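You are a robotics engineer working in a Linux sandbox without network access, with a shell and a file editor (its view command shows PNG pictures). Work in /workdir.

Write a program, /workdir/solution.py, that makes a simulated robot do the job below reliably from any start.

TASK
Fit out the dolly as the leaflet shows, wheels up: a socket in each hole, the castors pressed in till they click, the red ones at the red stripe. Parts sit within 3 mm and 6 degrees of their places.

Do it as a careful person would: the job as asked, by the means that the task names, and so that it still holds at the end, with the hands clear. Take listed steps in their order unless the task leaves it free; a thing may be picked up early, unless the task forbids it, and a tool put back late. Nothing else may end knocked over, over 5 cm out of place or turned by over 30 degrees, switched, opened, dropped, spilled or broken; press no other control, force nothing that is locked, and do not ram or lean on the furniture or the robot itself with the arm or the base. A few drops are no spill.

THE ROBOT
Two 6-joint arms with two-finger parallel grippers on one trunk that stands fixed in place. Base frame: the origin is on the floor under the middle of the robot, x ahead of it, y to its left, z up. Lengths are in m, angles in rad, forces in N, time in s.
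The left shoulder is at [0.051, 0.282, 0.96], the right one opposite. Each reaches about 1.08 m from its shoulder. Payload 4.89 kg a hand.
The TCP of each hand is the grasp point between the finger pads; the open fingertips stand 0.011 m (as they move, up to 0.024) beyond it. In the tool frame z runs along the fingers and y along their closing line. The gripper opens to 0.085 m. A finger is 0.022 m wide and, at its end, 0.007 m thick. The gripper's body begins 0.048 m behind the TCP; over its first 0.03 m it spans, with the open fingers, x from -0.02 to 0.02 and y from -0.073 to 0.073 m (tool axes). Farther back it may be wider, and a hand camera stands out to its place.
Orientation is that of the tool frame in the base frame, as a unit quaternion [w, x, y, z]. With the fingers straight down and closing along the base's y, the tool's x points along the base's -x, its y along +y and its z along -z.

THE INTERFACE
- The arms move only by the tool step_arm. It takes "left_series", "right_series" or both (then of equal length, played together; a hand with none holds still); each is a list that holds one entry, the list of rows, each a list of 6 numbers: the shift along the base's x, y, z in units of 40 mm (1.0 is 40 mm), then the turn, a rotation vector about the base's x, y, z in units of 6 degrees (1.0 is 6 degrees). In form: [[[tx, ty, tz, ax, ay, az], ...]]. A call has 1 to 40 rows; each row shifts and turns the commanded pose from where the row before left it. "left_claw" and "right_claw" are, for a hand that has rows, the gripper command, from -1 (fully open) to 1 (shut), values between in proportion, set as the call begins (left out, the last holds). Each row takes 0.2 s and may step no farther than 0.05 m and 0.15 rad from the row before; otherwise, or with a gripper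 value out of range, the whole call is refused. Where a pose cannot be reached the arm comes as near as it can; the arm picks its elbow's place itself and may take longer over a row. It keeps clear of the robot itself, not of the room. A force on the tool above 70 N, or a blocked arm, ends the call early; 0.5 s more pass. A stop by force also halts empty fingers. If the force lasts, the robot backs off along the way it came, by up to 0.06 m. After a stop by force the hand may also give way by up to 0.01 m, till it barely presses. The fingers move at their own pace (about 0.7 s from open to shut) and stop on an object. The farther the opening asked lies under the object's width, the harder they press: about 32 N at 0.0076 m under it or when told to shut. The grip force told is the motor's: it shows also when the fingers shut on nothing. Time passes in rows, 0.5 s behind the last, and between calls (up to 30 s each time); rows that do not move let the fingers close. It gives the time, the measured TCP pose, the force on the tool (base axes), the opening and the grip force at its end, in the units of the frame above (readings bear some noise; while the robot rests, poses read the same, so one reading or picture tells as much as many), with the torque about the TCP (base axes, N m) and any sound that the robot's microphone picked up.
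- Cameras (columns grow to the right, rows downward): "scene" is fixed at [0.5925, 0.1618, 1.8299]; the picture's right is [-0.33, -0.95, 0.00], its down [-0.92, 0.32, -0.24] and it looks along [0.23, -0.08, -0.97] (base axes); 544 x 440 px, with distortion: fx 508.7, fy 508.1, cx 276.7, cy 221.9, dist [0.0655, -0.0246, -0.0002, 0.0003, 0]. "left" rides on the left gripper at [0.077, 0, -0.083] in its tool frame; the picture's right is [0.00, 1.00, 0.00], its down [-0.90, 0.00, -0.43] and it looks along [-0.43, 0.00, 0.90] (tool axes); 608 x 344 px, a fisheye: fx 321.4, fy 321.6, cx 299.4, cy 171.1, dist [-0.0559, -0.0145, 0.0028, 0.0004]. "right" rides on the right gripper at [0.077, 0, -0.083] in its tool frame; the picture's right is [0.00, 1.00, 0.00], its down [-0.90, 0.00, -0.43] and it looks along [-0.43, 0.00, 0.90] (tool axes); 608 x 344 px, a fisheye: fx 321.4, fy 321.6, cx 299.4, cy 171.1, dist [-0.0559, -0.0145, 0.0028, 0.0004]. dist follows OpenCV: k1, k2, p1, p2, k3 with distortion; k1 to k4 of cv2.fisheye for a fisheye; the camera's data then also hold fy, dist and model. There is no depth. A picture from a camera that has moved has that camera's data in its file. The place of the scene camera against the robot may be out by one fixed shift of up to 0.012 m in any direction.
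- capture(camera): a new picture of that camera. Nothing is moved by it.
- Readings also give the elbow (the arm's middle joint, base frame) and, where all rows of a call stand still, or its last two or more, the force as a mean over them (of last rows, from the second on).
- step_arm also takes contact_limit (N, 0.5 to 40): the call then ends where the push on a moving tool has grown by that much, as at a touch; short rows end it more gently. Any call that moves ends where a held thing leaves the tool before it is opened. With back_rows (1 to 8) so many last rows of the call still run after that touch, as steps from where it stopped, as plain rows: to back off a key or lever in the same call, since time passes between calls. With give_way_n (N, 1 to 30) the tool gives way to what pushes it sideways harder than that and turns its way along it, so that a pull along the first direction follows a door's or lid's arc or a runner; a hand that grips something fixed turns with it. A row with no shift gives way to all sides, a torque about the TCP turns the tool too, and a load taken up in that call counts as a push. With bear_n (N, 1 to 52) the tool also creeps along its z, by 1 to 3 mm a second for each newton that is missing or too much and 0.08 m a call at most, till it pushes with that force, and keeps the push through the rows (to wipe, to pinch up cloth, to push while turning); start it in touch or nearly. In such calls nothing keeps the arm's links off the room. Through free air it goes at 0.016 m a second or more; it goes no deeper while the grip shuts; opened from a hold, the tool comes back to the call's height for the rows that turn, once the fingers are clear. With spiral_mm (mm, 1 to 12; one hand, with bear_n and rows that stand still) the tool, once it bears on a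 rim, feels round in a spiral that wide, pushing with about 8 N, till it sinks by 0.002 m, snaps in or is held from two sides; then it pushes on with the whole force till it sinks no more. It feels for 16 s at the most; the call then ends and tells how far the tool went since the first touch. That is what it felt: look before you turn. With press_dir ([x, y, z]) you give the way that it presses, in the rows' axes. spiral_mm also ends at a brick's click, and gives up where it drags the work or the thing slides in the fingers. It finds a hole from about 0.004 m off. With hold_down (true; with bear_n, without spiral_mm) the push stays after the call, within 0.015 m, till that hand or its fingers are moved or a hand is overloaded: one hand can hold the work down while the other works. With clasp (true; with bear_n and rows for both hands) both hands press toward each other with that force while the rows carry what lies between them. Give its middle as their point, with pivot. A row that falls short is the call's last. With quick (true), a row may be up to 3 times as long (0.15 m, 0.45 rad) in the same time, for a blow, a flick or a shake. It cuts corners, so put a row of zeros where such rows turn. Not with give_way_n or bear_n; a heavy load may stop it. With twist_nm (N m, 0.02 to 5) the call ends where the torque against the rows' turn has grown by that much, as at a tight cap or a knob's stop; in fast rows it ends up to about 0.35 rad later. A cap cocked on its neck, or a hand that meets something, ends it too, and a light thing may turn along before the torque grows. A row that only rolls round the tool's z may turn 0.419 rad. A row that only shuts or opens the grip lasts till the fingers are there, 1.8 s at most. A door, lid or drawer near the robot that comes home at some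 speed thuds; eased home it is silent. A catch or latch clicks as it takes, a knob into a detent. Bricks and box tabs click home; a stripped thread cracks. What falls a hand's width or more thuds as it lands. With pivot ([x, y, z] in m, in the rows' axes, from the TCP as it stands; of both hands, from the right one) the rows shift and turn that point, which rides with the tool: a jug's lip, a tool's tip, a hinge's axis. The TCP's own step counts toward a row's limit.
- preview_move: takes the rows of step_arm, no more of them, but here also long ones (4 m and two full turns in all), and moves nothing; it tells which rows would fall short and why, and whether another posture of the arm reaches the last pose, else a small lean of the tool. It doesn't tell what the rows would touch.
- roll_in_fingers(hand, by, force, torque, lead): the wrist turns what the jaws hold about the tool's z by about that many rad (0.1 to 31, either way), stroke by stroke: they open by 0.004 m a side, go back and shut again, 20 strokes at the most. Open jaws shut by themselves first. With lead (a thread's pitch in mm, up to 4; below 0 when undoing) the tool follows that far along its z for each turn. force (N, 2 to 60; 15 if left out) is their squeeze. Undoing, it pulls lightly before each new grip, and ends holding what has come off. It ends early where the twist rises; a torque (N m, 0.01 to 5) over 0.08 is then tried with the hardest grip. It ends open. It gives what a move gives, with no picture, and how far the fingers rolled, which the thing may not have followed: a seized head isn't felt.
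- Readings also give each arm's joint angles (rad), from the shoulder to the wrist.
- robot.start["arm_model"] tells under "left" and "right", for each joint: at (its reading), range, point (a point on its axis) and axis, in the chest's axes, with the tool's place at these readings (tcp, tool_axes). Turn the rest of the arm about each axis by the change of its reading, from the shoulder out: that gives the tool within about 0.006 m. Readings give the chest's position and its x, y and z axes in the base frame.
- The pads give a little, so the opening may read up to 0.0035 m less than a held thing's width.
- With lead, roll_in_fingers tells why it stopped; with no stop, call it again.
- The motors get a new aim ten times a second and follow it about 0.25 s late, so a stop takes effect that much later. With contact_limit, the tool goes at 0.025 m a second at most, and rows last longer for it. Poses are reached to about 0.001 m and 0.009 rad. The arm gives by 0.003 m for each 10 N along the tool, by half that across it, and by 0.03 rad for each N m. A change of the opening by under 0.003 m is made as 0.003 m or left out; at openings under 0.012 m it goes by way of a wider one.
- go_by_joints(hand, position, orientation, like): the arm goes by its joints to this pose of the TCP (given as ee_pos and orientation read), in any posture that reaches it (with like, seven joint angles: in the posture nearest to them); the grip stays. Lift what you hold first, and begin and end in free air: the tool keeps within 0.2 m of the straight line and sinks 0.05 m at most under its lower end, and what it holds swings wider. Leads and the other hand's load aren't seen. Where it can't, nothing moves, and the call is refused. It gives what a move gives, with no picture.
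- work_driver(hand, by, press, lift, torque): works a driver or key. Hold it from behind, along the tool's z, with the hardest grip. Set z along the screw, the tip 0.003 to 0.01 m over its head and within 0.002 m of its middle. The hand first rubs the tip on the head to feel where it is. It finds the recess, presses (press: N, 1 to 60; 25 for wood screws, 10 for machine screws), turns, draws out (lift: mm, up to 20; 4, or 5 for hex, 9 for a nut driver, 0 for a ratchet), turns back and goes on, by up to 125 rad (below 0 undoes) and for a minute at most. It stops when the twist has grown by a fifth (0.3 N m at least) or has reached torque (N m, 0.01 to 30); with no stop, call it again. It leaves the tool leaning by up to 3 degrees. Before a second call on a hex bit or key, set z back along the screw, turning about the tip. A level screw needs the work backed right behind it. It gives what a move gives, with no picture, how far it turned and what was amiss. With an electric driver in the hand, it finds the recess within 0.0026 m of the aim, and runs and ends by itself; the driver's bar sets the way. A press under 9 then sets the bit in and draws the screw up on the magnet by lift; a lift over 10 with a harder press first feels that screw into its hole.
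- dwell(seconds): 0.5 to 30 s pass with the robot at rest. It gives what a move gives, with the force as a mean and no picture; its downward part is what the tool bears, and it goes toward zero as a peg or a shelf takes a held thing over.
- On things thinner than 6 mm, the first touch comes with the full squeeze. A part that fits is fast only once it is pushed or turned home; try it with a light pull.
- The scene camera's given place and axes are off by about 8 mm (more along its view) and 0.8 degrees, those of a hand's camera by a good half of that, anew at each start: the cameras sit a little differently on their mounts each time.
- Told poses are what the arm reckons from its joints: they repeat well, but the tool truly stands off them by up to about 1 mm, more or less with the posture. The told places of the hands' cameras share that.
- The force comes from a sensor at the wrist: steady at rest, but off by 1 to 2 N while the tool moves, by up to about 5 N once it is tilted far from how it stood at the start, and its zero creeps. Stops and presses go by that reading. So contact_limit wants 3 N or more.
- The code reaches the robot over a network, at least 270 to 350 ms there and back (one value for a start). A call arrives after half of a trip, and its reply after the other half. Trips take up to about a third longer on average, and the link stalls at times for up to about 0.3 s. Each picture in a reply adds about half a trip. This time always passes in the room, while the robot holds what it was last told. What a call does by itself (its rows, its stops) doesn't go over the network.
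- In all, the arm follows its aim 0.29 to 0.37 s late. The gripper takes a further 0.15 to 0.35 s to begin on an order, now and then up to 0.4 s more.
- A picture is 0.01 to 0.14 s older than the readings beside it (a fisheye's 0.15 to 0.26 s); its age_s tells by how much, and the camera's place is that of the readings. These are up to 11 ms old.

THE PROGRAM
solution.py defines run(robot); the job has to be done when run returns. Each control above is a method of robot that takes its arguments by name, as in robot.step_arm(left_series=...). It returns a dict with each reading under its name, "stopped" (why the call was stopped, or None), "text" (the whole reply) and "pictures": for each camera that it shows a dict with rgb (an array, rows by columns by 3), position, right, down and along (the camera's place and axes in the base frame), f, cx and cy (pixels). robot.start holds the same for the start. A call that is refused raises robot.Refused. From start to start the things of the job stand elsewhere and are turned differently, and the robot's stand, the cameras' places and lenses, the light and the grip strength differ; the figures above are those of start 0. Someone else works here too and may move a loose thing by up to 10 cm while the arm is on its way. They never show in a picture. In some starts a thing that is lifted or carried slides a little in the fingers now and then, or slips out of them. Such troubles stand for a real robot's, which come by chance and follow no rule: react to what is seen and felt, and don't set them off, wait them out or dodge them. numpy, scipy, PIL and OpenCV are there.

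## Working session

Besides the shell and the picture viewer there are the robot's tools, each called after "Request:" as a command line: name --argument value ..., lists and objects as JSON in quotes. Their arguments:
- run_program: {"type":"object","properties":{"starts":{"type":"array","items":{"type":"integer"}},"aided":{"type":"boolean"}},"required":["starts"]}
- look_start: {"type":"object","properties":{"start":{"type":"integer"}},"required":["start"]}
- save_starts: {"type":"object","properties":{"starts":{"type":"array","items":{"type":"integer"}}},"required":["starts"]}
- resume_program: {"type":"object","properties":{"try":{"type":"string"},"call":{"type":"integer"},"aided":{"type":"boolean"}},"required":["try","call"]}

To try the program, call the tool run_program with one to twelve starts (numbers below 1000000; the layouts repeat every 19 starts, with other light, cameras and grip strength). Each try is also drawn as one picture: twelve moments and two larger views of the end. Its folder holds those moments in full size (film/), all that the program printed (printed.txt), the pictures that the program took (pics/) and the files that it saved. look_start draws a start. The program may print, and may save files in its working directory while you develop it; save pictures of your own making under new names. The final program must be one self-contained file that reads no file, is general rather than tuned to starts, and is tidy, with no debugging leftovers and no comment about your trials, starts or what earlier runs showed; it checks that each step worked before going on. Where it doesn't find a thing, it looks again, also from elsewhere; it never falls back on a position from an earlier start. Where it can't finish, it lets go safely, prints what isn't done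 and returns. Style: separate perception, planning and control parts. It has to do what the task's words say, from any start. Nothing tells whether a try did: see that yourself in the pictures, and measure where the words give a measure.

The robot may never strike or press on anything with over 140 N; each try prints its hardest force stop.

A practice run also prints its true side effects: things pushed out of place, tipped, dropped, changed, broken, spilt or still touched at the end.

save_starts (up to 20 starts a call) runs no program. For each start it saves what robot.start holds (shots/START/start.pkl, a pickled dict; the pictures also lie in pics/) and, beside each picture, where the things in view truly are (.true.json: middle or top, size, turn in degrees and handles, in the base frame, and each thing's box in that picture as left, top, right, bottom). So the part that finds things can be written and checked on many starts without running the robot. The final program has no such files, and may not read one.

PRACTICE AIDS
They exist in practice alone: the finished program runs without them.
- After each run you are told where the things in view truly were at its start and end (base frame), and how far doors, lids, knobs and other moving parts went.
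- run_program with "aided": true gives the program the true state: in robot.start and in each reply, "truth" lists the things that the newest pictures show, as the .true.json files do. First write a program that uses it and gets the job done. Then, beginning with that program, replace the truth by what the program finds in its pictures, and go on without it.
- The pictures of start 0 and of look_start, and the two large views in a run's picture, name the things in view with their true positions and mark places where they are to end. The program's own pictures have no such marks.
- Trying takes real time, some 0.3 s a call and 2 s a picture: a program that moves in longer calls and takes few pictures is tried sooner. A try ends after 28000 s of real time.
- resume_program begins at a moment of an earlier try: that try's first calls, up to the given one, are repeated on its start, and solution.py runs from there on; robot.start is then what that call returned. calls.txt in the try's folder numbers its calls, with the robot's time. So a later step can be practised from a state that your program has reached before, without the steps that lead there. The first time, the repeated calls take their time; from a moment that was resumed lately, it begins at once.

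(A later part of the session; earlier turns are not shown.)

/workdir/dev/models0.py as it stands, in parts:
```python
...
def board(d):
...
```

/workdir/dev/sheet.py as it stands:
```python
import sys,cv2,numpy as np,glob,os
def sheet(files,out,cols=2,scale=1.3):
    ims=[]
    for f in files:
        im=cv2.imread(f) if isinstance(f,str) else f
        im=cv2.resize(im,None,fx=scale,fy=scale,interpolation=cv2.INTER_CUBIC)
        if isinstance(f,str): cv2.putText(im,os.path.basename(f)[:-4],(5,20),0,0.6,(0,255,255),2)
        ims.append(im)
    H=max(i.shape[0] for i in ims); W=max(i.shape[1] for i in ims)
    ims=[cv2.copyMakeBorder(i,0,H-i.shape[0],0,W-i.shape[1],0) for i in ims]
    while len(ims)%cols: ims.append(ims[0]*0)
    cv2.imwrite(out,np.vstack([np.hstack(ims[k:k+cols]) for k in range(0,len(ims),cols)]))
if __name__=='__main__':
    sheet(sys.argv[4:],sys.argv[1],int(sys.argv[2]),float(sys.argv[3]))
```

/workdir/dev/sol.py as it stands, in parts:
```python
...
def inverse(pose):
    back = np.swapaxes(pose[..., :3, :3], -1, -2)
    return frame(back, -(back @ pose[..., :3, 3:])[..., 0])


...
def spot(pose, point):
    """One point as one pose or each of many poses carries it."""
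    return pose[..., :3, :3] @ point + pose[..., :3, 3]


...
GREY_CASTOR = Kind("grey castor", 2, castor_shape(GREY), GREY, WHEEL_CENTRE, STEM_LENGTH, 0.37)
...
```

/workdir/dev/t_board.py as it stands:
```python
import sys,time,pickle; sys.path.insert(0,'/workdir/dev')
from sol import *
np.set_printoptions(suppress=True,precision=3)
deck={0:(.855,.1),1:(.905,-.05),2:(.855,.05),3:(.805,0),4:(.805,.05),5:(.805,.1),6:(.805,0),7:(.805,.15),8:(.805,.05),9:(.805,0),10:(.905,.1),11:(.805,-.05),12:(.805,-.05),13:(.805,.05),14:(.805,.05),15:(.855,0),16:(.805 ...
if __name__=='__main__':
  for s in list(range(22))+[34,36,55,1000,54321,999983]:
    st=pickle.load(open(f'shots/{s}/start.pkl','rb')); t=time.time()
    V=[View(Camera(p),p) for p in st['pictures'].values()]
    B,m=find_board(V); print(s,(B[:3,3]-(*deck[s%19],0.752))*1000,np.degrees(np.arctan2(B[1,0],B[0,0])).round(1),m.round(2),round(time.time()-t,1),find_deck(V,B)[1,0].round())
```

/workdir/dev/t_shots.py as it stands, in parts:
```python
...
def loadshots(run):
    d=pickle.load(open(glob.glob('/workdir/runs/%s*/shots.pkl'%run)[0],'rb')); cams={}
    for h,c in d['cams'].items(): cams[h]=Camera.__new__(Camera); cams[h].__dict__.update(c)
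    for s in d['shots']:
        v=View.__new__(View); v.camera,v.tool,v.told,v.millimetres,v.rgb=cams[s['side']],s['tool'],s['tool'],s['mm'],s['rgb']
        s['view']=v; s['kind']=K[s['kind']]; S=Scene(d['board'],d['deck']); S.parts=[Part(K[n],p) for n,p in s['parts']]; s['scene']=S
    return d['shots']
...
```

Request:
run_program --starts '[140,141,142,143,144,145,146,147,148,149,152,153]' --aided true

```text
start 140: the program ran to its end; ended at 882 s after 319 calls; force stops 0; side effects: none; picture: runs/028_start140/film.png
truly, at the start (base frame, m): castor socket middle [0.845, 0.365, 0.767], turned -90.0 degrees; castor socket middle [0.672, 0.283, 0.767], turned 125.0 degrees; castor socket middle [0.919, -0.067, 0.767], turned 147.0 degrees; castor socket middle [0.736, -0.033, 0.767], turned 158.0 degrees; grey castor middle [0.845, 0.449, 0.801], turned -90.0 degrees; grey castor middle [0.682, 0.442, 0.768], turned -73.0 degrees; red braked castor middle [0.938, -0.162, 0.767], turned -96.0 degrees; red braked castor middle [0.765, -0.233, 0.767], turned 159.0 degrees; dolly deck middle [0.805, 0.15, 0.766], turned -90.0 degrees; green work board middle [0.805, 0.15, 0.761], turned -90.0 degrees
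truly, at the end (base frame, m): castor socket middle [0.871, 0.258, 0.774], turned 114.0 degrees; castor socket middle [0.739, 0.258, 0.774], turned -120.0 degrees; castor socket middle [0.739, 0.042, 0.774], turned -120.0 degrees; castor socket middle [0.871, 0.041, 0.774], turned -139.0 degrees; grey castor middle [0.871, 0.247, 0.809], turned -90.0 degrees; grey castor middle [0.739, 0.247, 0.809], turned -90.0 degrees; red braked castor middle [0.871, 0.025, 0.809], turned -91.0 degrees; red braked castor middle [0.739, 0.025, 0.809], turned -89.0 degrees
Looking again: the socket has left the fingers.
Looking again: the socket has left the fingers.
Looking again: the red castor has left the fingers.
Looking again: the red castor has left the fingers.
yaws [(-0.2), (-0.5), (-1.3), (0.9)] moves 14 calls 319 t 882 real 504

start 141: the program ran to its end; ended at 843 s after 310 calls; force stops 0; side effects: none; picture: runs/028_start141/film.png
truly, at the start (base frame, m): castor socket middle [0.845, 0.265, 0.767], turned -90.0 degrees; castor socket middle [0.709, 0.259, 0.767], turned -92.0 degrees; castor socket middle [0.845, -0.165, 0.767], turned -90.0 degrees; castor socket middle [0.775, -0.213, 0.767], turned -179.0 degrees; grey castor middle [0.845, 0.349, 0.801], turned -90.0 degrees; grey castor middle [0.69, 0.347, 0.768], turned 145.0 degrees; red braked castor middle [0.845, -0.289, 0.794], turned 37.0 degrees; red braked castor middle [0.671, -0.231, 0.767], turned 147.0 degrees; dolly deck middle [0.805, 0.05, 0.766], turned -90.0 degrees; green work board middle [0.805, 0.05, 0.761], turned -90.0 degrees
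truly, at the end (base frame, m): castor socket middle [0.871, 0.158, 0.774], turned 114.0 degrees; castor socket middle [0.739, 0.158, 0.774], turned -150.0 degrees; castor socket middle [0.871, -0.058, 0.774], turned -1.0 degrees; castor socket middle [0.739, -0.058, 0.774], turned -123.0 degrees; grey castor middle [0.871, 0.147, 0.809], turned -91.0 degrees; grey castor middle [0.739, 0.147, 0.809], turned -88.0 degrees; red braked castor middle [0.871, -0.075, 0.809], turned -90.0 degrees; red braked castor middle [0.74, -0.075, 0.809], turned -88.0 degrees
Looking again: the socket has left the fingers.
Looking again: the socket has left the fingers.
Looking again: the grey castor has left the fingers.
yaws [(-0.2), (1.2), (-0.4), (1.7)] moves 14 calls 310 t 843 real 493

start 142: the program ran to its end; ended at 978 s after 356 calls; force stops 0; side effects: none; picture: runs/028_start142/film.png
truly, at the start (base frame, m): castor socket middle [0.845, 0.215, 0.767], turned -90.0 degrees; castor socket middle [0.656, 0.165, 0.767], turned 171.0 degrees; castor socket middle [0.908, -0.298, 0.767], turned 101.0 degrees; castor socket middle [0.762, -0.274, 0.767], turned 53.0 degrees; grey castor middle [0.845, 0.299, 0.801], turned -90.0 degrees; grey castor middle [0.755, 0.299, 0.801], turned -90.0 degrees; red braked castor middle [0.897, -0.354, 0.767], turned 58.0 degrees; red braked castor middle [0.766, -0.398, 0.767], turned 16.0 degrees; dolly deck middle [0.805, 0.0, 0.766], turned -90.0 degrees; green work board middle [0.805, 0.0, 0.761], turned -90.0 degrees
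truly, at the end (base frame, m): castor socket middle [0.871, 0.108, 0.774], turned -37.0 degrees; castor socket middle [0.871, -0.108, 0.774], turned -174.0 degrees; castor socket middle [0.739, -0.108, 0.774], turned -61.0 degrees; castor socket middle [0.739, 0.108, 0.774], turned 102.0 degrees; grey castor middle [0.871, 0.097, 0.809], turned -90.0 degrees; grey castor middle [0.739, 0.097, 0.809], turned -90.0 degrees; red braked castor middle [0.739, -0.125, 0.809], turned -90.0 degrees; red braked castor middle [0.871, -0.125, 0.809], turned -90.0 degrees
Looking again: the socket has left the fingers.
Looking again: the socket has left the fingers.
Looking again: the socket has left the fingers.
Looking again: the grey castor has left the fingers.
Looking again: the grey castor has left the fingers.
Looking again: the grey castor has left the fingers.
yaws [(0.3), (-1.1), (-0.2), (-0.5)] moves 17 calls 356 t 978 real 568

start 143: the program ran to its end; ended at 1131 s after 386 calls; force stops 0; side effects: none; picture: runs/028_start143/film.png
truly, at the start (base frame, m): castor socket middle [0.945, 0.315, 0.767], turned -90.0 degrees; castor socket middle [0.766, 0.254, 0.767], turned 70.0 degrees; castor socket middle [0.855, -0.085, 0.767], turned -28.0 degrees; castor socket middle [0.821, -0.148, 0.767], turned -90.0 degrees; grey castor middle [0.945, 0.399, 0.801], turned -90.0 degrees; grey castor middle [0.774, 0.384, 0.768], turned 75.0 degrees; red braked castor middle [0.949, -0.275, 0.767], turned -135.0 degrees; red braked castor middle [0.762, -0.268, 0.767], turned 7.0 degrees; dolly deck middle [0.905, 0.1, 0.766], turned -90.0 degrees
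truly, at the end (base frame, m): castor socket middle [0.971, 0.208, 0.774], turned -134.0 degrees; castor socket middle [0.971, -0.008, 0.774], turned -75.0 degrees; castor socket middle [0.839, -0.008, 0.774], turned 55.0 degrees; grey castor middle [0.971, 0.197, 0.809], turned -90.0 degrees; grey castor middle [0.839, 0.197, 0.809], turned -90.0 degrees; red braked castor middle [0.839, -0.025, 0.809], turned -89.0 degrees; red braked castor middle [0.971, -0.025, 0.809], turned -89.0 degrees
Looking again: the socket has left the fingers.
Looking again: the socket has left the fingers.
Looking again: the grey castor has left the fingers.
Looking again: the grey castor has left the fingers.
yaws [(0.2), (-0.6), (0.6), (0.3)] moves 18 calls 386 t 1130 real 626

start 144: the program ran to its end; ended at 994 s after 346 calls; force stops 0; side effects: none; picture: runs/028_start144/film.png
truly, at the start (base frame, m): castor socket middle [0.829, 0.125, 0.767], turned 71.0 degrees; castor socket middle [0.673, 0.141, 0.767], turned 105.0 degrees; castor socket middle [0.845, -0.299, 0.767], turned -114.0 degrees; castor socket middle [0.757, -0.298, 0.767], turned 104.0 degrees; grey castor middle [0.792, 0.322, 0.768], turned 93.0 degrees; grey castor middle [0.762, 0.216, 0.768], turned 68.0 degrees; red braked castor middle [0.909, -0.381, 0.767], turned -26.0 degrees; red braked castor middle [0.742, -0.365, 0.798], turned 74.0 degrees; dolly deck middle [0.805, -0.05, 0.766], turned -90.0 degrees
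truly, at the end (base frame, m): castor socket middle [0.871, 0.057, 0.774], turned 114.0 degrees; castor socket middle [0.739, 0.058, 0.774], turned -120.0 degrees; castor socket middle [0.739, -0.159, 0.774], turned 22.0 degrees; castor socket middle [0.871, -0.158, 0.774], turned 34.0 degrees; grey castor middle [0.872, 0.046, 0.809], turned -89.0 degrees; grey castor middle [0.739, 0.046, 0.809], turned -90.0 degrees; red braked castor middle [0.739, -0.176, 0.809], turned -90.0 degrees; red braked castor middle [0.872, -0.176, 0.809], turned -89.0 degrees
Looking again: the socket has left the fingers.
Looking again: the socket has left the fingers.
Looking again: the grey castor has left the fingers.
Looking again: the grey castor has left the fingers.
yaws [(0.7), (-0.8), (0.8), (-0.4)] moves 16 calls 346 t 994 real 554

start 145: the program ran to its end; ended at 1697 s after 543 calls; force stops 0; side effects: dolly castor on the floor; picture: runs/028_start145/film.png
truly, at the start (base frame, m): castor socket middle [0.845, 0.165, 0.767], turned -90.0 degrees; castor socket middle [0.663, 0.116, 0.767], turned -58.0 degrees; castor socket middle [0.936, -0.281, 0.767], turned -77.0 degrees; castor socket middle [0.738, -0.227, 0.767], turned 142.0 degrees; grey castor middle [0.845, 0.249, 0.801], turned -90.0 degrees; grey castor middle [0.736, 0.2, 0.771], turned -101.0 degrees; red braked castor middle [0.905, -0.353, 0.767], turned 135.0 degrees; red braked castor middle [0.805, -0.431, 0.767], turned 144.0 degrees
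truly, at the end (base frame, m): castor socket middle [0.871, 0.058, 0.774], turned -130.0 degrees; castor socket middle [0.739, 0.058, 0.774], turned -172.0 degrees; castor socket middle [0.871, -0.158, 0.774], turned -17.0 degrees; castor socket middle [0.739, -0.158, 0.774], turned 24.0 degrees; grey castor middle [0.872, 0.047, 0.809], turned -90.0 degrees; grey castor middle [0.739, 0.047, 0.809], turned -91.0 degrees; red braked castor middle [-0.063, -0.846, 0.015], turned 109.0 degrees; red braked castor middle [0.872, -0.175, 0.809], turned -89.0 degrees
Looking again: the socket has left the fingers.
Looking again: the fingers did not shut on the socket as they should.
Looking again: the socket has left the fingers.
Looking again: the red castor has left the fingers.
Looking again: the red castor has left the fingers.
Looking again: the red castor is not where it was.
Searching the whole bench: a red castor is not to be seen.
Searching the whole bench: a red castor is not to be seen.
Searching the whole bench: a red castor is not to be seen.
Stopping: a red castor is not to be seen.
Not done: red castor 2 of 2.
yaws [(-0.2), (-1.4), (0.3)] moves 16 calls 543 t 1696 real 995

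start 146: the program ran to its end; ended at 1180 s after 385 calls; force stops 0; side effects: none; picture: runs/028_start146/film.png
truly, at the start (base frame, m): castor socket middle [0.818, 0.233, 0.767], turned -142.0 degrees; castor socket middle [0.699, 0.232, 0.767], turned -54.0 degrees; castor socket middle [0.79, -0.212, 0.767], turned 5.0 degrees; castor socket middle [0.705, -0.215, 0.767], turned -95.0 degrees; grey castor middle [0.845, 0.349, 0.801], turned -90.0 degrees; grey castor middle [0.696, 0.409, 0.768], turned 139.0 degrees; red braked castor middle [0.894, -0.337, 0.767], turned 102.0 degrees; red braked castor middle [0.725, -0.349, 0.767], turned -129.0 degrees; dolly deck middle [0.805, 0.05, 0.766], turned -90.0 degrees
truly, at the end (base frame, m): castor socket middle [0.871, 0.158, 0.774], turned -103.0 degrees; castor socket middle [0.739, 0.157, 0.774], turned -118.0 degrees; castor socket middle [0.739, -0.058, 0.774], turned 39.0 degrees; castor socket middle [0.871, -0.058, 0.774], turned -6.0 degrees; grey castor middle [0.861, 0.234, 0.776], turned -52.0 degrees; grey castor middle [0.871, 0.147, 0.809], turned -90.0 degrees; red braked castor middle [0.894, -0.337, 0.767], turned 102.0 degrees; red braked castor middle [0.725, -0.349, 0.767], turned -129.0 degrees
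Looking again: the socket has left the fingers.
Looking again: the socket has left the fingers.
Looking again: the socket has left the fingers.
Looking again: the grey castor has left the fingers.
Looking again: the grey castor has left the fingers.
Searching the whole bench: a grey castor cannot be brought to its place.
Searching the whole bench: a grey castor cannot be brought to its place.
Searching the whole bench: a grey castor cannot be brought to its place.
Stopping: a grey castor cannot be brought to its place.
Not done: grey castor 2 of 2.
Not done: red castor 1 of 2.
Not done: red castor 2 of 2.
yaws [(-0.7)] moves 12 calls 385 t 1180 real 715

start 147: the program ran to its end; ended at 939 s after 325 calls; force stops 0; side effects: none; picture: runs/028_start147/film.png
truly, at the start (base frame, m): castor socket middle [0.845, 0.265, 0.767], turned -90.0 degrees; castor socket middle [0.755, 0.265, 0.767], turned -90.0 degrees; castor socket middle [0.842, -0.124, 0.767], turned 179.0 degrees; castor socket middle [0.695, -0.188, 0.767], turned -167.0 degrees; grey castor middle [0.768, 0.305, 0.777], turned -141.0 degrees; grey castor middle [0.722, 0.405, 0.768], turned -90.0 degrees; red braked castor middle [0.929, -0.222, 0.767], turned -63.0 degrees; red braked castor middle [0.732, -0.331, 0.767], turned 141.0 degrees; dolly deck middle [0.805, 0.05, 0.766], turned -90.0 degrees; green work board middle [0.805, 0.05, 0.761], turned -90.0 degrees
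truly, at the end (base frame, m): castor socket middle [0.87, 0.158, 0.774], turned 44.0 degrees; castor socket middle [0.739, 0.158, 0.774], turned -109.0 degrees; castor socket middle [0.871, -0.058, 0.774], turned 124.0 degrees; castor socket middle [0.739, -0.058, 0.774], turned 150.0 degrees; grey castor middle [0.739, 0.147, 0.809], turned -90.0 degrees; grey castor middle [0.871, 0.147, 0.809], turned -90.0 degrees; red braked castor middle [0.871, -0.075, 0.809], turned -90.0 degrees; red braked castor middle [0.739, -0.075, 0.809], turned -90.0 degrees
Looking again: the socket has left the fingers.
Looking again: the socket has left the fingers.
Looking again: the grey castor has left the fingers.
Looking again: the grey castor has left the fingers.
yaws [(-0.0), (-0.5), (-0.1), (-0.2)] moves 15 calls 325 t 939 real 541

start 148: the program ran to its end; ended at 971 s after 339 calls; force stops 0; side effects: none; picture: runs/028_start148/film.png
truly, at the start (base frame, m): castor socket middle [0.865, 0.179, 0.767], turned 39.0 degrees; castor socket middle [0.717, 0.205, 0.767], turned 20.0 degrees; castor socket middle [0.95, -0.173, 0.767], turned -179.0 degrees; castor socket middle [0.763, -0.185, 0.763], turned -179.0 degrees; grey castor middle [0.895, 0.299, 0.801], turned -90.0 degrees; grey castor middle [0.816, 0.373, 0.768], turned 115.0 degrees; red braked castor middle [0.969, -0.273, 0.767], turned 2.0 degrees; red braked castor middle [0.764, -0.246, 0.778], turned 4.0 degrees
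truly, at the end (base frame, m): castor socket middle [0.921, 0.108, 0.774], turned 1.0 degrees; castor socket middle [0.789, 0.108, 0.774], turned -176.0 degrees; castor socket middle [0.921, -0.108, 0.774], turned 105.0 degrees; castor socket middle [0.789, -0.108, 0.774], turned 32.0 degrees; grey castor middle [0.921, 0.097, 0.809], turned -89.0 degrees; grey castor middle [0.789, 0.097, 0.809], turned -89.0 degrees; red braked castor middle [0.79, -0.125, 0.809], turned -88.0 degrees; red braked castor middle [0.921, -0.125, 0.809], turned -89.0 degrees
Looking again: the socket has left the fingers.
Looking again: the socket has left the fingers.
Looking again: the red castor has left the fingers.
Looking again: the red castor has left the fingers.
yaws [(0.9), (0.2), (0.6), (1.4)] moves 16 calls 339 t 971 real 556

start 149: the program ran to its end; ended at 901 s after 321 calls; force stops 0; side effects: none; picture: runs/028_start149/film.png
truly, at the start (base frame, m): castor socket middle [0.825, 0.231, 0.767], turned 126.0 degrees; castor socket middle [0.675, 0.273, 0.767], turned 67.0 degrees; castor socket middle [0.873, -0.224, 0.767], turned -40.0 degrees; castor socket middle [0.681, -0.213, 0.767], turned -127.0 degrees; grey castor middle [0.845, 0.349, 0.801], turned -90.0 degrees; grey castor middle [0.667, 0.337, 0.768], turned 116.0 degrees; red braked castor middle [0.848, -0.283, 0.794], turned 56.0 degrees; red braked castor middle [0.75, -0.305, 0.767], turned 27.0 degrees; dolly deck middle [0.805, 0.05, 0.766], turned -90.0 degrees
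truly, at the end (base frame, m): castor socket middle [0.871, 0.158, 0.774], turned -132.0 degrees; castor socket middle [0.739, 0.158, 0.774], turned -154.0 degrees; castor socket middle [0.871, -0.058, 0.774], turned -80.0 degrees; castor socket middle [0.739, -0.058, 0.774], turned 141.0 degrees; grey castor middle [0.871, 0.147, 0.809], turned -90.0 degrees; grey castor middle [0.739, 0.147, 0.809], turned -89.0 degrees; red braked castor middle [0.739, -0.075, 0.809], turned -90.0 degrees; red braked castor middle [0.871, -0.075, 0.809], turned -89.0 degrees
Looking again: the socket has left the fingers.
Looking again: the socket has left the fingers.
Looking again: the red castor has left the fingers.
Looking again: the red castor has left the fingers.
yaws [(0.2), (1.0), (0.6), (-0.6)] moves 14 calls 321 t 900 real 511

start 152: the program ran to its end; ended at 913 s after 330 calls; force stops 0; side effects: none; picture: runs/028_start152/film.png
truly, at the start (base frame, m): castor socket middle [0.895, 0.315, 0.767], turned -90.0 degrees; castor socket middle [0.748, 0.318, 0.767], turned -165.0 degrees; castor socket middle [0.851, -0.152, 0.767], turned 50.0 degrees; castor socket middle [0.762, -0.139, 0.767], turned 12.0 degrees; grey castor middle [0.895, 0.399, 0.801], turned -90.0 degrees; grey castor middle [0.834, 0.474, 0.768], turned -142.0 degrees; red braked castor middle [0.838, -0.28, 0.767], turned -49.0 degrees; red braked castor middle [0.76, -0.308, 0.767], turned -65.0 degrees; dolly deck middle [0.855, 0.1, 0.766], turned -90.0 degrees
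truly, at the end (base frame, m): castor socket middle [0.921, 0.207, 0.774], turned -104.0 degrees; castor socket middle [0.789, 0.207, 0.774], turned 77.0 degrees; castor socket middle [0.921, -0.009, 0.774], turned 135.0 degrees; castor socket middle [0.789, -0.009, 0.774], turned 133.0 degrees; grey castor middle [0.921, 0.196, 0.809], turned -89.0 degrees; grey castor middle [0.789, 0.196, 0.809], turned -89.0 degrees; red braked castor middle [0.922, -0.026, 0.809], turned -88.0 degrees; red braked castor middle [0.789, -0.026, 0.809], turned -89.0 degrees
Looking again: the socket has left the fingers.
Looking again: the socket has left the fingers.
Looking again: the grey castor is not where it was.
Looking again: the red castor has left the fingers.
Looking again: the red castor has left the fingers.
yaws [(0.5), (-0.2), (2.4), (0.6)] moves 16 calls 330 t 912 real 541

start 153: the program ran to its end; ended at 1138 s after 374 calls; force stops 0; side effects: none; picture: runs/028_start153/film.png
truly, at the start (base frame, m): castor socket middle [0.945, 0.165, 0.767], turned -90.0 degrees; castor socket middle [0.765, 0.133, 0.767], turned -10.0 degrees; castor socket middle [0.87, -0.31, 0.767], turned -26.0 degrees; castor socket middle [0.806, -0.264, 0.767], turned 113.0 degrees; grey castor middle [0.873, 0.321, 0.768], turned 84.0 degrees; grey castor middle [0.783, 0.262, 0.768], turned 131.0 degrees; red braked castor middle [0.937, -0.41, 0.767], turned 45.0 degrees; red braked castor middle [0.812, -0.45, 0.767], turned -178.0 degrees
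truly, at the end (base frame, m): castor socket middle [0.971, 0.058, 0.774], turned -92.0 degrees; castor socket middle [0.839, 0.057, 0.774], turned -1.0 degrees; castor socket middle [0.971, -0.159, 0.774], turned 23.0 degrees; castor socket middle [0.839, -0.159, 0.774], turned -16.0 degrees; grey castor middle [0.971, 0.047, 0.809], turned -91.0 degrees; grey castor middle [0.911, 0.22, 0.768], turned 12.0 degrees; red braked castor middle [0.937, -0.41, 0.767], turned 45.0 degrees; red braked castor middle [0.812, -0.449, 0.767], turned -178.0 degrees
Looking again: the socket has left the fingers.
Looking again: the socket has left the fingers.
Looking again: the grey castor has left the fingers.
Looking again: the grey castor has left the fingers.
Searching the whole bench: a grey castor cannot be brought to its place.
Searching the whole bench: a grey castor cannot be brought to its place.
Searching the whole bench: a grey castor cannot be brought to its place.
Stopping: a grey castor cannot be brought to its place.
Not done: grey castor 2 of 2.
Not done: red castor 1 of 2.
Not done: red castor 2 of 2.
yaws [(-1.2)] moves 11 calls 374 t 1137 real 691
```

```bash
cd /workdir && for s in 146 153 145; do echo "== $s"; grep -n -E "DROP|take |Looking|leave|heard|left the tool" runs/028_start$s/log.txt | tail -22 | cut -c1-150; done; ls runs/028_start146 runs/028_start146/film; cat dev/t_run.py
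```

```text
== 146
42:#79 t245 take socket [ 265. -100.   26.] right cost 0.9 w28 lean 10
47:    #88 r [ 0.7781 -0.1438  0.8415] F [0.2, 0.0, -0.4] w 0.0 stopped in row 10 (right hand): the held thing left the tool; the comm []
48:Looking again: the socket has left the fingers.
53:#97 t292 take socket [228. -51.  24.] right cost 1.5 w28 lean 30
61:    leave hole [108.  66.  28.] lean 21 F [0.8 0.1 0. ]
64:#114 t339 take socket [-182. -106.   26.] left cost 0.8 w28 lean 0
73:    leave hole [-108.  -66.   28.] lean 0 F [0.3 0.4 0.6]
76:#131 t386 take socket [257.  18.  16.] right cost 7.4 w30 lean 18
80:    leave lying [ -5. -20.  41.] lean 18 F [0.6 0.3 0.8]
85:#152 t446 take socket [-10. -21.  42.] left cost 1.9 w28 lean 42
93:    leave hole [108. -66.  28.] lean 31 F [-2.   0.1 -0.6]
96:#168 t486 take grey castor [-297.   40.   70.] left cost 0.0 w50 lean 15
101:DROP grey castor [-267.   43.  121.]
102:Looking again: the grey castor has left the fingers.
107:#186 t531 take grey castor [-247.  -14.   26.] left cost 1.8 w50 lean 43
112:DROP grey castor [-163.   40.   94.]
113:Looking again: the grey castor has left the fingers.
119:#205 t587 take grey castor [-376.  -97.   15.] left cost 1.9 w50 lean 17
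128:    leave hole [-310.  -50.   30.] lean 75 F [-4.   0.  -0.3]
131:#221 t642 take grey castor [-321.  -56.   70.] left cost 0.0 w50 lean 15
140:    #240 l [0.8715 0.1448 0.8333] F [-2.5, 2.3, 19.3] w 0.0496 None ['heard: snap']
141:    leave pressed [-108.   66.   37.] lean 14 F [-0.6  0.8  0.1]
== 153
30:#60 t178 take socket [259. -35.  26.] right cost 1.2 w28 lean 20
35:DROP socket [247. -32.  95.]
36:Looking again: the socket has left the fingers.
41:#79 t227 take socket [250. -29.  26.] right cost 1.2 w28 lean 20
49:    leave hole [108.  66.  28.] lean 21 F [-1.5  0.9  0.9]
52:#96 t273 take socket [-183. -140.   26.] left cost 0.9 w28 lean 0
60:    leave hole [-108.  -66.   28.] lean 0 F [ 0.1 -1.1  2. ]
63:#114 t321 take socket [214. -99.  26.] right cost 0.8 w28 lean 0
72:    leave hole [108. -66.  28.] lean 1 F [-0.5  0.6  1.2]
75:#131 t372 take grey castor [-327. -108.   15.] left cost 4.5 w50 lean 1
87:    leave hole [-310.  -50.   30.] lean 85 F [ 0.6 -1.6  1. ]
90:#154 t432 take grey castor [-323.  -50.   70.] left cost 2.7 w50 lean 21
95:DROP grey castor [-291.  -34.  121.]
96:Looking again: the grey castor has left the fingers.
101:#172 t480 take grey castor [-372.  -11.   15.] left cost 4.8 w50 lean 2
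106:DROP grey castor [-339.  -49.  115.]
107:Looking again: the grey castor has left the fingers.
112:#190 t546 take grey castor [-367.  -64.   15.] left cost 4.4 w50 lean 16
123:    leave hole [-310.  -50.   30.] lean 85 F [ 1.1 -1.6  1.6]
126:#209 t604 take grey castor [-297.  -50.   70.] left cost 0.3 w50 lean 33
135:    #228 l [0.9676 0.0458 0.8332] F [-0.9, -0.8, 23.3] w 0.0496 None ['heard: snap']
136:    leave pressed [-108.   66.   37.] lean 34 F [-0.7  0.5  3.6]
== 145
98:#169 t473 take grey castor [-251.  -90.   16.] left cost 2.9 w50 lean 23
107:    leave hole [-108.  -66.   37.] lean 76 F [-3.6 -0.3  0.6]
110:#187 t521 take grey castor [-121.  -65.   79.] left cost 0.0 w50 lean 1
115:    #199 l [0.7394 0.0445 0.8342] F [-1.8, 1.3, 19.3] w 0.0497 None ['heard: snap']
116:    leave pressed [-108.  -66.   37.] lean 0 F [0.4 0.3 2.8]
119:#208 t580 take red castor [367.  15.  16.] right cost 2.6 w50 lean 31
124:DROP red castor [323.  22.  78.]
125:Looking again: the red castor has left the fingers.
130:#227 t630 take red castor [292. 118.  15.] right cost 3.1 w50 lean 1
135:DROP red castor [297. -61. 117.]
136:    #237 r [ 0.7399 -0.3486  0.8706] F [2.7, 3.6, -0.2] w 0.0699 None ['heard: thud, thud']
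137:    #238 r [ 0.7399 -0.3486  0.8706] F [2.7, 3.5, -0.4] w 0.0 None ['heard: thud, thud']
138:Looking again: the red castor has left the fingers.
145:#245 t692 take red castor [146.  55.  61.] right cost 5.8 w32 lean 50
148:Looking again: the red castor is not where it was.
210:#303 t932 take red castor [361.  78.  22.] right cost 6.0 w72 lean 10
213:    leave lying [ 2.  6. 44.] lean 30 F [0.6 1.5 3. ]
262:#370 t1175 take red castor [-18. -31.  43.] right cost 2.0 w50 lean 31
271:    leave hole [108.  66.  37.] lean 62 F [ 0.4  0.6 -0.6]
274:#386 t1218 take red castor [96. 60. 78.] right cost 0.2 w50 lean 0
279:    #399 r [ 0.8732 -0.1717  0.8345] F [-5.1, -1.6, 24.2] w 0.0497 None ['heard: snap']
280:    leave pressed [108.  66.  37.] lean 0 F [0.6 0.2 2.9]
runs/028_start146:
calls.txt
film
film.png
log.txt
pics
printed.txt
shots.pkl
solution.py

runs/028_start146/film:
00_0s.png
01_35s.png
02_105s.png
03_140s.png
04_208s.png
05_260s.png
06_366s.png
07_458s.png
08_642s.png
09_806s.png
10_1092s.png
11_1180s.png
# rebuilds a run's first survey from its saved pictures
import json,os
from t_col import *
def pic(f):
    p=json.load(open(f[:-3]+'json')); p['rgb']=cv2.imread(f)[:,:,::-1].copy(); return p
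def survey(run,more=0):
    d=glob.glob('/workdir/runs/%s'%run)[0]; fs=sorted(glob.glob(d+'/pics/*.png'))
    start={f.split('_')[-1][:-4]:pic(f) for f in fs[:3]}; cams={k:Camera(p) for k,p in start.items()}
    sides=[f.split('_')[-1][:-4] for f in fs[3:]]; n=sides.index('right'); n+=min(5,next((i for i,s in enumerate(sides[n:]) if s!='right'),5))
    V=[View(cams[s],pic(f)) for s,f in zip(sides[:n+more],fs[3:])]
    c=d+'/cal2.pkl'
    if not os.path.exists(c):
        B,m=find_board([View(Camera(p),p) for p in start.values()]); B=B1=find_board(V[:n],B)[0]; B,D=calibrate(V[:n],B,find_deck(V[:n],B)); q=min(c.clarity for c in cams.values())
        0 and print(run,'rough',((B1-B)[:3,3]*1000).round(),'%.2f'%q,flush=True)
        pickle.dump((B,D,q,{h:(k.mount,k.mat_hue,k.clarity) for h,k in cams.items()},[v.tool for v in V[:n]]),open(c,'wb'))
    B,D,q,M,T=pickle.load(open(c,'rb'))
    for h in cams: cams[h].mount,cams[h].mat_hue,cams[h].clarity=M[h]
    for v,t in zip(V,T): v.tool=t
    S=Scene(B,D)
    for v in V[n:]: S.register(v)
    return S,V,q
def crops(S,kind,pose,V,scale=5,size=240):
    return [cv2.getRectSubPix(draw(v,[(kind.shape,pose)],scale,S.screens()),(size,size),tuple((v.pixels(spot(pose,kind.shape.middle)[None])[0]+.5)*scale)) for v in V]
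if __name__=='__main__':
    S,V,q=survey(sys.argv[1]); print(q)
    place=spot(S.board,np.array(eval(sys.argv[2]))); near=views_of(place,V); E=[Evidence(v,S.screens()) for v in near]
    r=S.read_spot(SOCKET,place,E); print(r.edges,r.colours,(inverse(S.board)@r.pose)[:3,2:].T*[[1],[1000]])
    for e in E:
        p,n,b=measure(SOCKET,r.pose,[e.view],S.screens(),FREE_SPREAD/100); ev,a=e.rate(SOCKET.shape,r.pose[None],None,True)
        u=(e.view.pixels(moved(r.pose,np.array([[.01,0,.009],[0,.01,.009]])))/2).round().astype(int)
        print(n,b/n,ev/a,(e.view.hues-e.view.camera.mat_hue)[u[:,1],u[:,0]].ravel(),e.view.rgb[u[0,1]*2,u[0,0]*2])
    sheet(crops(S,SOCKET,r.pose,near),'/workdir/v/a.png',5,1)
```

View /workdir/runs/028_start146/film.png

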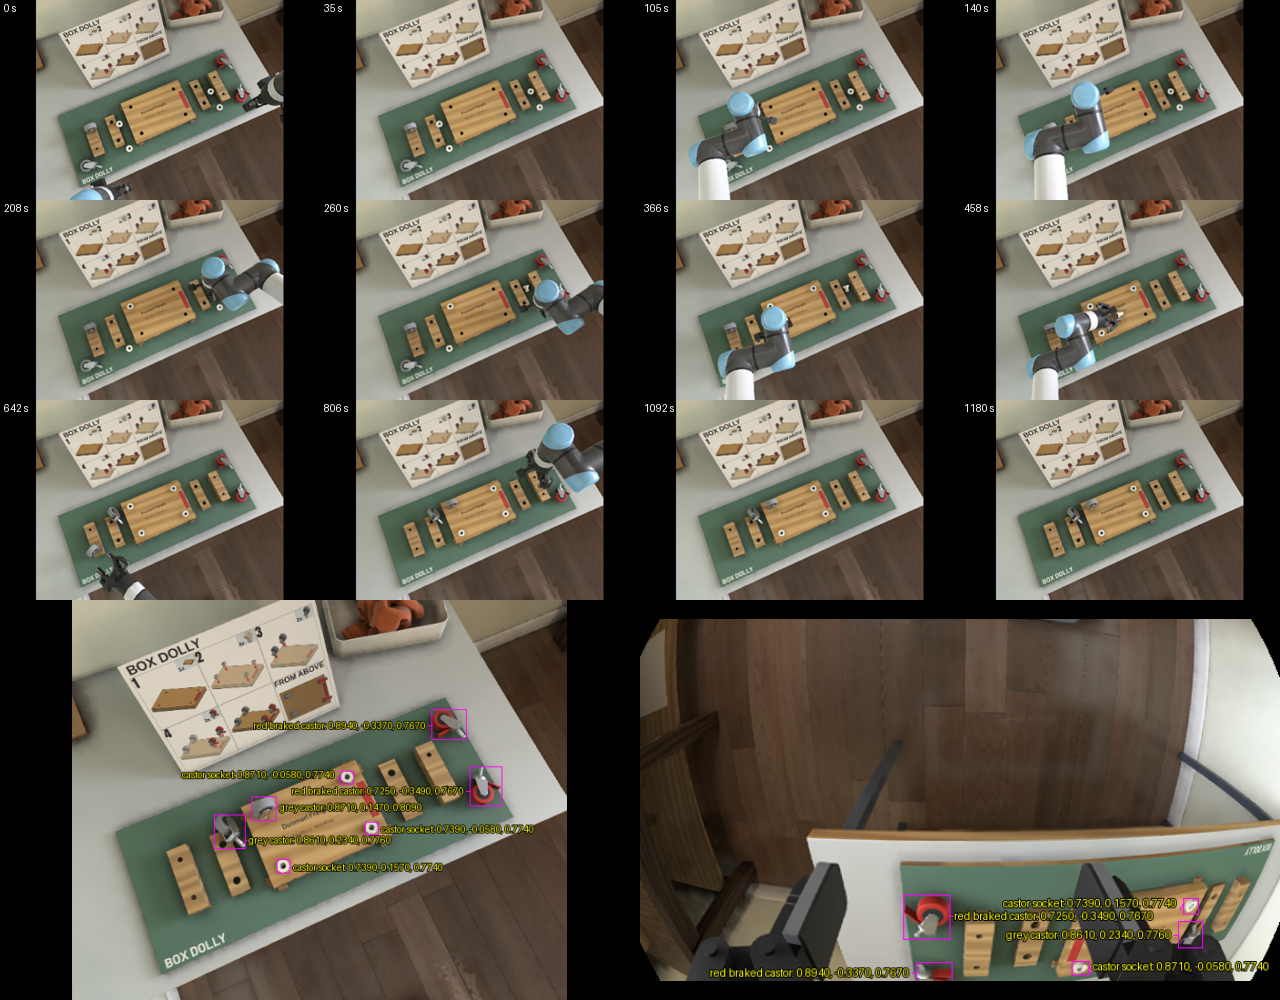

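```bash
cd /workdir/dev && cat t_mc.py t_why2.py t_shots.py | cut -c1-260; cat t_col.py | head -30 | cut -c1-200; cat t_plan2.py | head -30 | cut -c1-220; tail -40 ../runs/028_start146/log.txt | cut -c1-120 | head -30
```

```text
from t_col import *
from multiprocessing import Pool
s,d,cams,V,T=load('/workdir/runs/010_start72/survey.pkl'); chains=[Chain(d['start'],h) for h in ('left','right')]
def one(seed):
    R=np.random.default_rng(seed); B=shift((*DECKS[R.integers(19)],0.752))@turn(Z,-np.pi/2); room=Room(B,[])
    name,kind,att=[('stand',SOCKET,np.eye(4)),('lie',SOCKET,turn(X,72*DEGREE)),('flip',SOCKET,turn(X,np.pi)),('grey',GREY_CASTOR,turn(X,R.choice([-1,1])*np.pi/2)),('red',RED_CASTOR,turn(X,R.choice([-1,1])*np.pi/2))][seed%5]
    while True:
        p=shift((R.choice([-1,1])*R.uniform(.12,.45),R.uniform(-.17,.17),0))@turn(Z,R.uniform(0,7))@att@shift(-kind.shape.middle)
        pts=moved(p,kind.shape.skin); p=shift(-pts[:,2].min()*Z)@p; pts=moved(p,kind.shape.skin)
        if box_gaps(pts,FIXED_BLOCKS[2:]).min()>0.0002: break
    G=grasps_for(kind); cost,_=Station(kind,B@p).stances(chains,room,G); ok=np.isfinite(cost).any(0)
    return name,ok.sum(),(ok&G.exact).sum(),spot(p,kind.shape.middle),np.degrees(np.arctan2(p[1,2],p[0,2])),box_gaps(pts,FIXED_BLOCKS[2:]).min(),B[:2,3]
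if __name__=='__main__':
    with Pool(2) as P: res=P.map(one,range(int(sys.argv[1])))
    for n in ('stand','lie','flip','grey','red'):
        r=[x for x in res if x[0]==n]; bad=[x for x in r if x[1]==0]
        print(n,len(r),'none',len(bad),'inexact only',sum(x[1]>0 and x[2]==0 for x in r))
        print('   ',' '.join('(%d,%d a%d g%d|%.2f)'%(*x[3][:2]*1000,x[4],x[5]*1000,x[6][0]) for x in bad[:24]))
from t_col import *
K={k.name:k for k in KINDS}
for f in sorted(glob.glob('/workdir/runs/*/survey.pkl')):
    s,d,cams,V,T=load(f); c=pickle.load(open(f.replace('survey','cal'),'rb'))
    if sys.argv[1:] and str(s%19) not in sys.argv[1:]: continue
    S=Scene(c['B'],c['D']); S.parts=[Part(K[n],p) for n,p in c['parts']]
    chains=[Chain(d['start'],h) for h in ('left','right')]
    S.parts=[p for p in S.parts if p.kind is not SOCKET]
    for p in S.parts:
        room=Room(S.board,[q for q in S.parts if q is not p]); G=grasps_for(p.kind)
        cost,tools=Station(p.kind,p.pose).stances(chains,room,G); ok=np.isfinite(cost).any(0)
        L=inverse(S.board)@p.pose
        print(s%19,p.kind.name,(L[:3,3]*1000).round(),'x',L[:3,0].round(2),'z',L[:3,2].round(2),'ok',ok.sum(), np.unique(G.widths[ok].round(3),return_counts=True))
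        if ok.sum()<25:
            for i in np.nonzero(ok)[0]: print('   ',G.widths[i].round(3),G.tools[i][:3,2].round(2),G.tools[i][:3,0].round(2),cost[:,i].round(1), (tilt(-tools[0,i][:3,2])/DEGREE).round())
            ims=[cv2.getRectSubPix(draw(v,[(p.kind.shape,p.pose)],2.5,S.screens()),(400,400),tuple(v.pixels(spot(p.pose,p.kind.shape.middle)[None])[0]*2.5)) for v in views_of(p.centre,V)[:3]]
            sheet(ims,'/workdir/v/a.png',3,1)
import sys,pickle,glob; sys.path.insert(0,'/workdir/dev')
from t_col import *
K={k.name:k for k in NAMED.values()}
def loadshots(run):
    d=pickle.load(open(glob.glob('/workdir/runs/%s*/shots.pkl'%run)[0],'rb')); cams={}
    for h,c in d['cams'].items(): cams[h]=Camera.__new__(Camera); cams[h].__dict__.update(c)
    for s in d['shots']:
        v=View.__new__(View); v.camera,v.tool,v.told,v.millimetres,v.rgb=cams[s['side']],s['tool'],s['tool'],s['mm'],s['rgb']
        s['view']=v; s['kind']=K[s['kind']]; S=Scene(d['board'],d['deck']); S.parts=[Part(K[n],p) for n,p in s['parts']]; s['scene']=S
    return d['shots']
def tile(s,pose=None,scale=1.0):
    pose=pose if pose is not None else s['before'] if s['after'] is None else s['after']
    im=draw(s['view'],[(s['kind'].shape,pose)],1.5*scale,s['scene'].screens())[:,int(190*scale):int(720*scale)].copy()
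    cv2.putText(im,'%s %d'%(s['tag'],s['call']),(5,20),0,0.7,(0,255,255),2); return im
if __name__=='__main__':
    sh=loadshots(sys.argv[1]); want=[int(a) for a in sys.argv[2:]]
    print([(s['tag'][0],s['call']) for s in sh] if not want else '')
    if want: sheet([tile(min(sh,key=lambda s:abs(s['call']-w)),None,0.8) for w in want],'/workdir/v/a.png',4,1)
from t_cal import *
NAMED={'castor socket':SOCKET,'grey castor':GREY_CASTOR,'red braked castor':RED_CASTOR}
MID={SOCKET:np.array([0,0,-0.006]),GREY_CASTOR:np.array([0.011,0,0.0195]),RED_CASTOR:np.array([0.017,0,0.0195])}
def loadcal(f):
    s,d,cams,V,T=load(f); c=pickle.load(open(f.replace('survey','cal'),'rb'))
    for h in cams: cams[h].mount=c['mounts'][h]
    for v,t in zip(V,c['tools']): v.tool=t
    return s,V,T,c['B'],c['D']
def refit(kind,pose,V,screens,reaches=(5,3,2)):
    back=inverse(np.array([v.pose for v in V]))
    x,n,b=fit_edges([(v,kind.shape) for v in V],lambda x:back@pose@twist(x,kind.centre),np.array([.003]*3+[.15]*3),reaches,screens)
    return pose@twist(x,kind.centre),b.sum()/max(n.sum(),1)
if __name__=='__main__':
  rows=[]
  for f in sorted(glob.glob('/workdir/runs/*/survey.pkl')):
    s,V,T,B,D=loadcal(f); P=[]
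    for t in T:
        k=NAMED.get(t['name'])
        if k is None: continue
        near=[v for v in V if length(v.pose[:3,3]-t['centre'])<0.42]; best=(None,0)
        if k is SOCKET: Rs=[turn(Z,a*DEGREE)@turn(X,t['tilt']*DEGREE) for a in (range(0,360,20) if t['tilt']>5 else [0])]
        else: Rs=[turn(Z,t['yaw']*DEGREE)@turn(X,sg*t['tilt']*DEGREE)@turn(Y,p*DEGREE) for sg in (-1,1) for p in ((0,) if t['tilt'] in (0,91) else range(-60,61,15))]
        for R in Rs:
            pose=shift(t['centre'])@R@shift(-MID[k]); r=refit(k,pose,near,[(BOARD,B),(DECK,D)])
            if r[1]>best[1]: best=r
        P.append((k,best[0],best[1]))
    print(s,[(k.name[0],round(q,2)) for k,p,q in P])
    refs=[]
    for iv,v in enumerate(V):
        rays=v.camera.rays[::3]@v.pose[:3,:3].T; eye=v.pose[:3,3]; depth=np.full(len(rays),np.inf); col=np.full(len(rays),-1)
# plans a whole job offline with the Job's own choose_route
from t_col import *
K={k.name:k for k in KINDS}
class A: pass
for f in sorted(glob.glob('/workdir/runs/*/survey.pkl')):
    s,d,cams,V,T=load(f); c=pickle.load(open(f.replace('survey','cal'),'rb'))
    if sys.argv[1:] and str(s) not in sys.argv[1:]: continue
    J=Job.__new__(Job); J.scene=S=Scene(c['B'],c['D']); S.parts=[Part(K[n],p) for n,p in c['parts']]
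    J.arms=[A(),A()]
    for a,h in zip(J.arms,('left','right')): a.chain=Chain(d['start'],h)
    J.steps=[Step(k,i) for k in KINDS for i in range(k.count)]; J.shunned=[]; out=[]; t=time.time()
    for _ in range(30):
        step=next((x for x in J.steps if not J.is_done(x)),None)
        if step is None: break
        try: r=J.choose_route(step)
        except Impasse as e: out.append(str(e)); break
        room=J.room(r.part); ch=J.arms[r.arm].chain; goal=r.goals[0]; kind=r.part.kind
        opts=r.destinations(ch,room,Part(kind,inverse(r.grasp))); _,st,tool=opts[0]; sw=''
        if goal.pressed and goal.shares_hole_with(r.part.pose):
            o=next((o for o in opts if goal.shares_hole_with(o[1].pose) and (o[1] is goal or o[0]<opts[0][0]+0.8) and swivel_path(ch,room,r.part.pose@r.grasp,o[2],goal.pose[:3,3],r.width) is not None),None)
            if o: _,st,tool=o
            else: out.append('LIFT')
        out.append('%s%s c%.1f w%d l%d>%d%s'%(kind.name[0],'LR'[r.arm],r.cost,r.width*1000,tilt(-(r.part.pose@r.grasp)[:3,2])/DEGREE,tilt(-tool[:3,2])/DEGREE,'' if st.pressed else '~' if not st.in_hole else '*'))
        r.part.pose=st.pose; step.clicked=st.pressed
        if not st.in_hole and stands_on_edge(r.part):
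            r.part.pose=min((st.pose@turn(Z,a*DEGREE) for a in (-45,45)),key=lambda p:abs(p[2,0])); r.part.pose[2,3]=st.pose[2,3]+ (moved(st.pose,kind.shape.skin)[:,2].min()-moved(r.part.pose,kind.shape.skin)[:,2].min())
    print(s%19,'%.0fs'%(time.time()-t),'|'.join(out[4:]).replace(' w50',''))
         err [ 0.2  0.  -0.1] yaw 1 tilt 0/0 reg [ 0.  -0.7  0.1]
    held 1.0 0.73
         err [ 0.9 -0.  -0.6] yaw 1 tilt 1/0 | before err [ 1.2 -0.1 -0.7] yaw 1 tilt 0/0
    held 0.4 0.75
         err [ 0.3 -0.1 -0.5] yaw 1 tilt 0/1 | before err [ 0.2 -0.  -0.2] yaw 1 tilt 0/1
    #234 l [0.8715 0.1446 0.8354] F [-1.3, 0.3, 0.4] w 0.0496 stopped in row 17 (left hand): the force on the tool chang
    lowered True calls 2 left 1.9 [ 0.8 -0.2]
    #240 l [0.8715 0.1448 0.8333] F [-2.5, 2.3, 19.3] w 0.0496 None ['heard: snap']
    leave pressed [-108.   66.   37.] lean 14 F [-0.6  0.8  0.1]
    still grey castor 0.4 0.77
         err [ 0.8 -0.3 -1.3] yaw 1 tilt 0/0 reg [-0.3 -0.2  0.1]
Searching the whole bench: a grey castor cannot be brought to its place.
    still grey castor 1.1 0.68
    still socket 0.4 0.81
    still socket 1.0 0.77
    still socket 0.3 0.79
    red castor [0.372 0.088 0.024] 0.69 0.52 rests
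    red castor [ 0.364 -0.096  0.016] 0.72 0.53 rests
    grey castor [-0.188  0.072  0.024] 0.69 0.84 rests
Searching the whole bench: a grey castor cannot be brought to its place.
    still grey castor 1.1 0.66
    still socket 0.4 0.82
    still socket 1.2 0.78
    still socket 0.2 0.79
    red castor [0.372 0.088 0.024] 0.25 0.07 rests
    red castor [0.372 0.112 0.   ] 0.69 0.54 rests
    red castor [ 0.364 -0.096  0.016] 0.71 0.52 rests
    grey castor [-0.188  0.072  0.024] 0.71 0.84 rests
Searching the whole bench: a grey castor cannot be brought to its place.
    still grey castor 1.1 0.67
```

View /workdir/runs/028_start153/film/11_1137s.png

```text
The path /workdir/runs/028_start153/film/11_1137s.png does not exist. Please provide a valid path.
```

```bash
cd /workdir/dev && python -c "import mujoco" 2>&1 | tail -1; python -c "import pybullet" 2>&1 | tail -1; nproc; cat t_cal.py | head -24 | cut -c1-220; python - <<'E'
from t_shots import *
for run in ('028_start146','028_start153'):
    sh=loadshots(run); s=sh[-1]; S=s['scene']
    print(run,[(p.kind.name,(spot(inverse(S.board),p.centre)*1000).round()) for p in S.parts])
    for p in S.parts:
        if p.kind is GREY_CASTOR: print((inverse(S.board)@p.pose).round(3))
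    print(S.board.round(3))
E
```

```text
ModuleNotFoundError: No module named 'pybullet'
2
import sys,time,pickle,glob; sys.path.insert(0,'/workdir/dev')
from sol import *
from t_board import deck as DECKS
from sheet import sheet
np.set_printoptions(suppress=True,precision=2,linewidth=170)
def load(f):
    d=pickle.load(open(f,'rb')); s=int(f.split('start')[1].split('/')[0])
    cams={k:Camera(p) for k,p in d['start']['pictures'].items()}
    V=[View(cams[e['side']],e['picture'],e['place'],e['opening']) for e in d['views']]
    T={}
    for e in d['views']:
        for t in e['truth']: T[t['name'],tuple(np.round(t['centre'],2))]=t
    return s,d,cams,V,list(T.values())
def draw(v,items,scale=2,screens=()):
    im=cv2.resize(v.rgb[:,:,::-1],None,fx=scale,fy=scale,interpolation=cv2.INTER_CUBIC)
    for shape,pose in items:
        i=v.shown_edges(shape,pose,screens)
        for u in (v.pixels(moved(pose,shape.edge_points[i]))+.5)*scale-.5: cv2.circle(im,tuple(np.round(u).astype(int)),1,(255,255,0),-1)
    return im
if __name__=='__main__':
  for f in sorted(glob.glob('/workdir/runs/*/survey.pkl')):
    s,d,cams,V,T=load(f); t=time.time()
    B,m=find_board(V); B0=B; D=find_deck(V,B); B,D,q=calibrate(V,B,D)
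    o=np.array((*DECKS[s%19],0.752))
028_start146 [('red castor', array([387., 111.,  14.])), ('red castor', array([382., -94.,  16.])), ('socket', array([-108.,   66.,   33.])), ('socket', array([108.,  66.,  32.])), ('socket', array([-108.,  -66.,   33.])), ('socket', array([108., -66.,  33.])), ('grey castor', array([-190.,   75.,   26.]))]
[[ 0.43 -0.82 -0.39 -0.18]
 [ 0.35 -0.25  0.9   0.03]
 [-0.83 -0.52  0.18  0.03]
 [ 0.    0.    0.    1.  ]]
[[-0.    1.    0.    0.81]
 [-1.   -0.    0.    0.05]
 [ 0.   -0.    1.    0.75]
 [ 0.    0.    0.    1.  ]]
028_start153 [('red castor', array([378., -90.,  17.])), ('red castor', array([377.,  43.,  16.])), ('socket', array([-108.,   66.,   33.])), ('socket', array([108.,  66.,  33.])), ('socket', array([-108.,  -66.,   33.])), ('socket', array([108., -66.,  33.])), ('grey castor', array([-272.,   25.,   24.]))]
[[-0.14 -0.99 -0.03 -0.27]
 [ 0.49 -0.1   0.87 -0.02]
 [-0.86  0.11  0.5   0.02]
 [ 0.    0.    0.    1.  ]]
[[-0.    1.    0.    0.91]
 [-1.   -0.    0.   -0.05]
 [ 0.   -0.    1.    0.75]
 [ 0.    0.    0.    1.  ]]
```

```bash
cd /workdir/dev && python -c "import mujoco; print(mujoco.__version__)"; ls ../runs/028_start153/film | tail -2
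```

```text
3.10.0
10_986s.png
11_1138s.png
```

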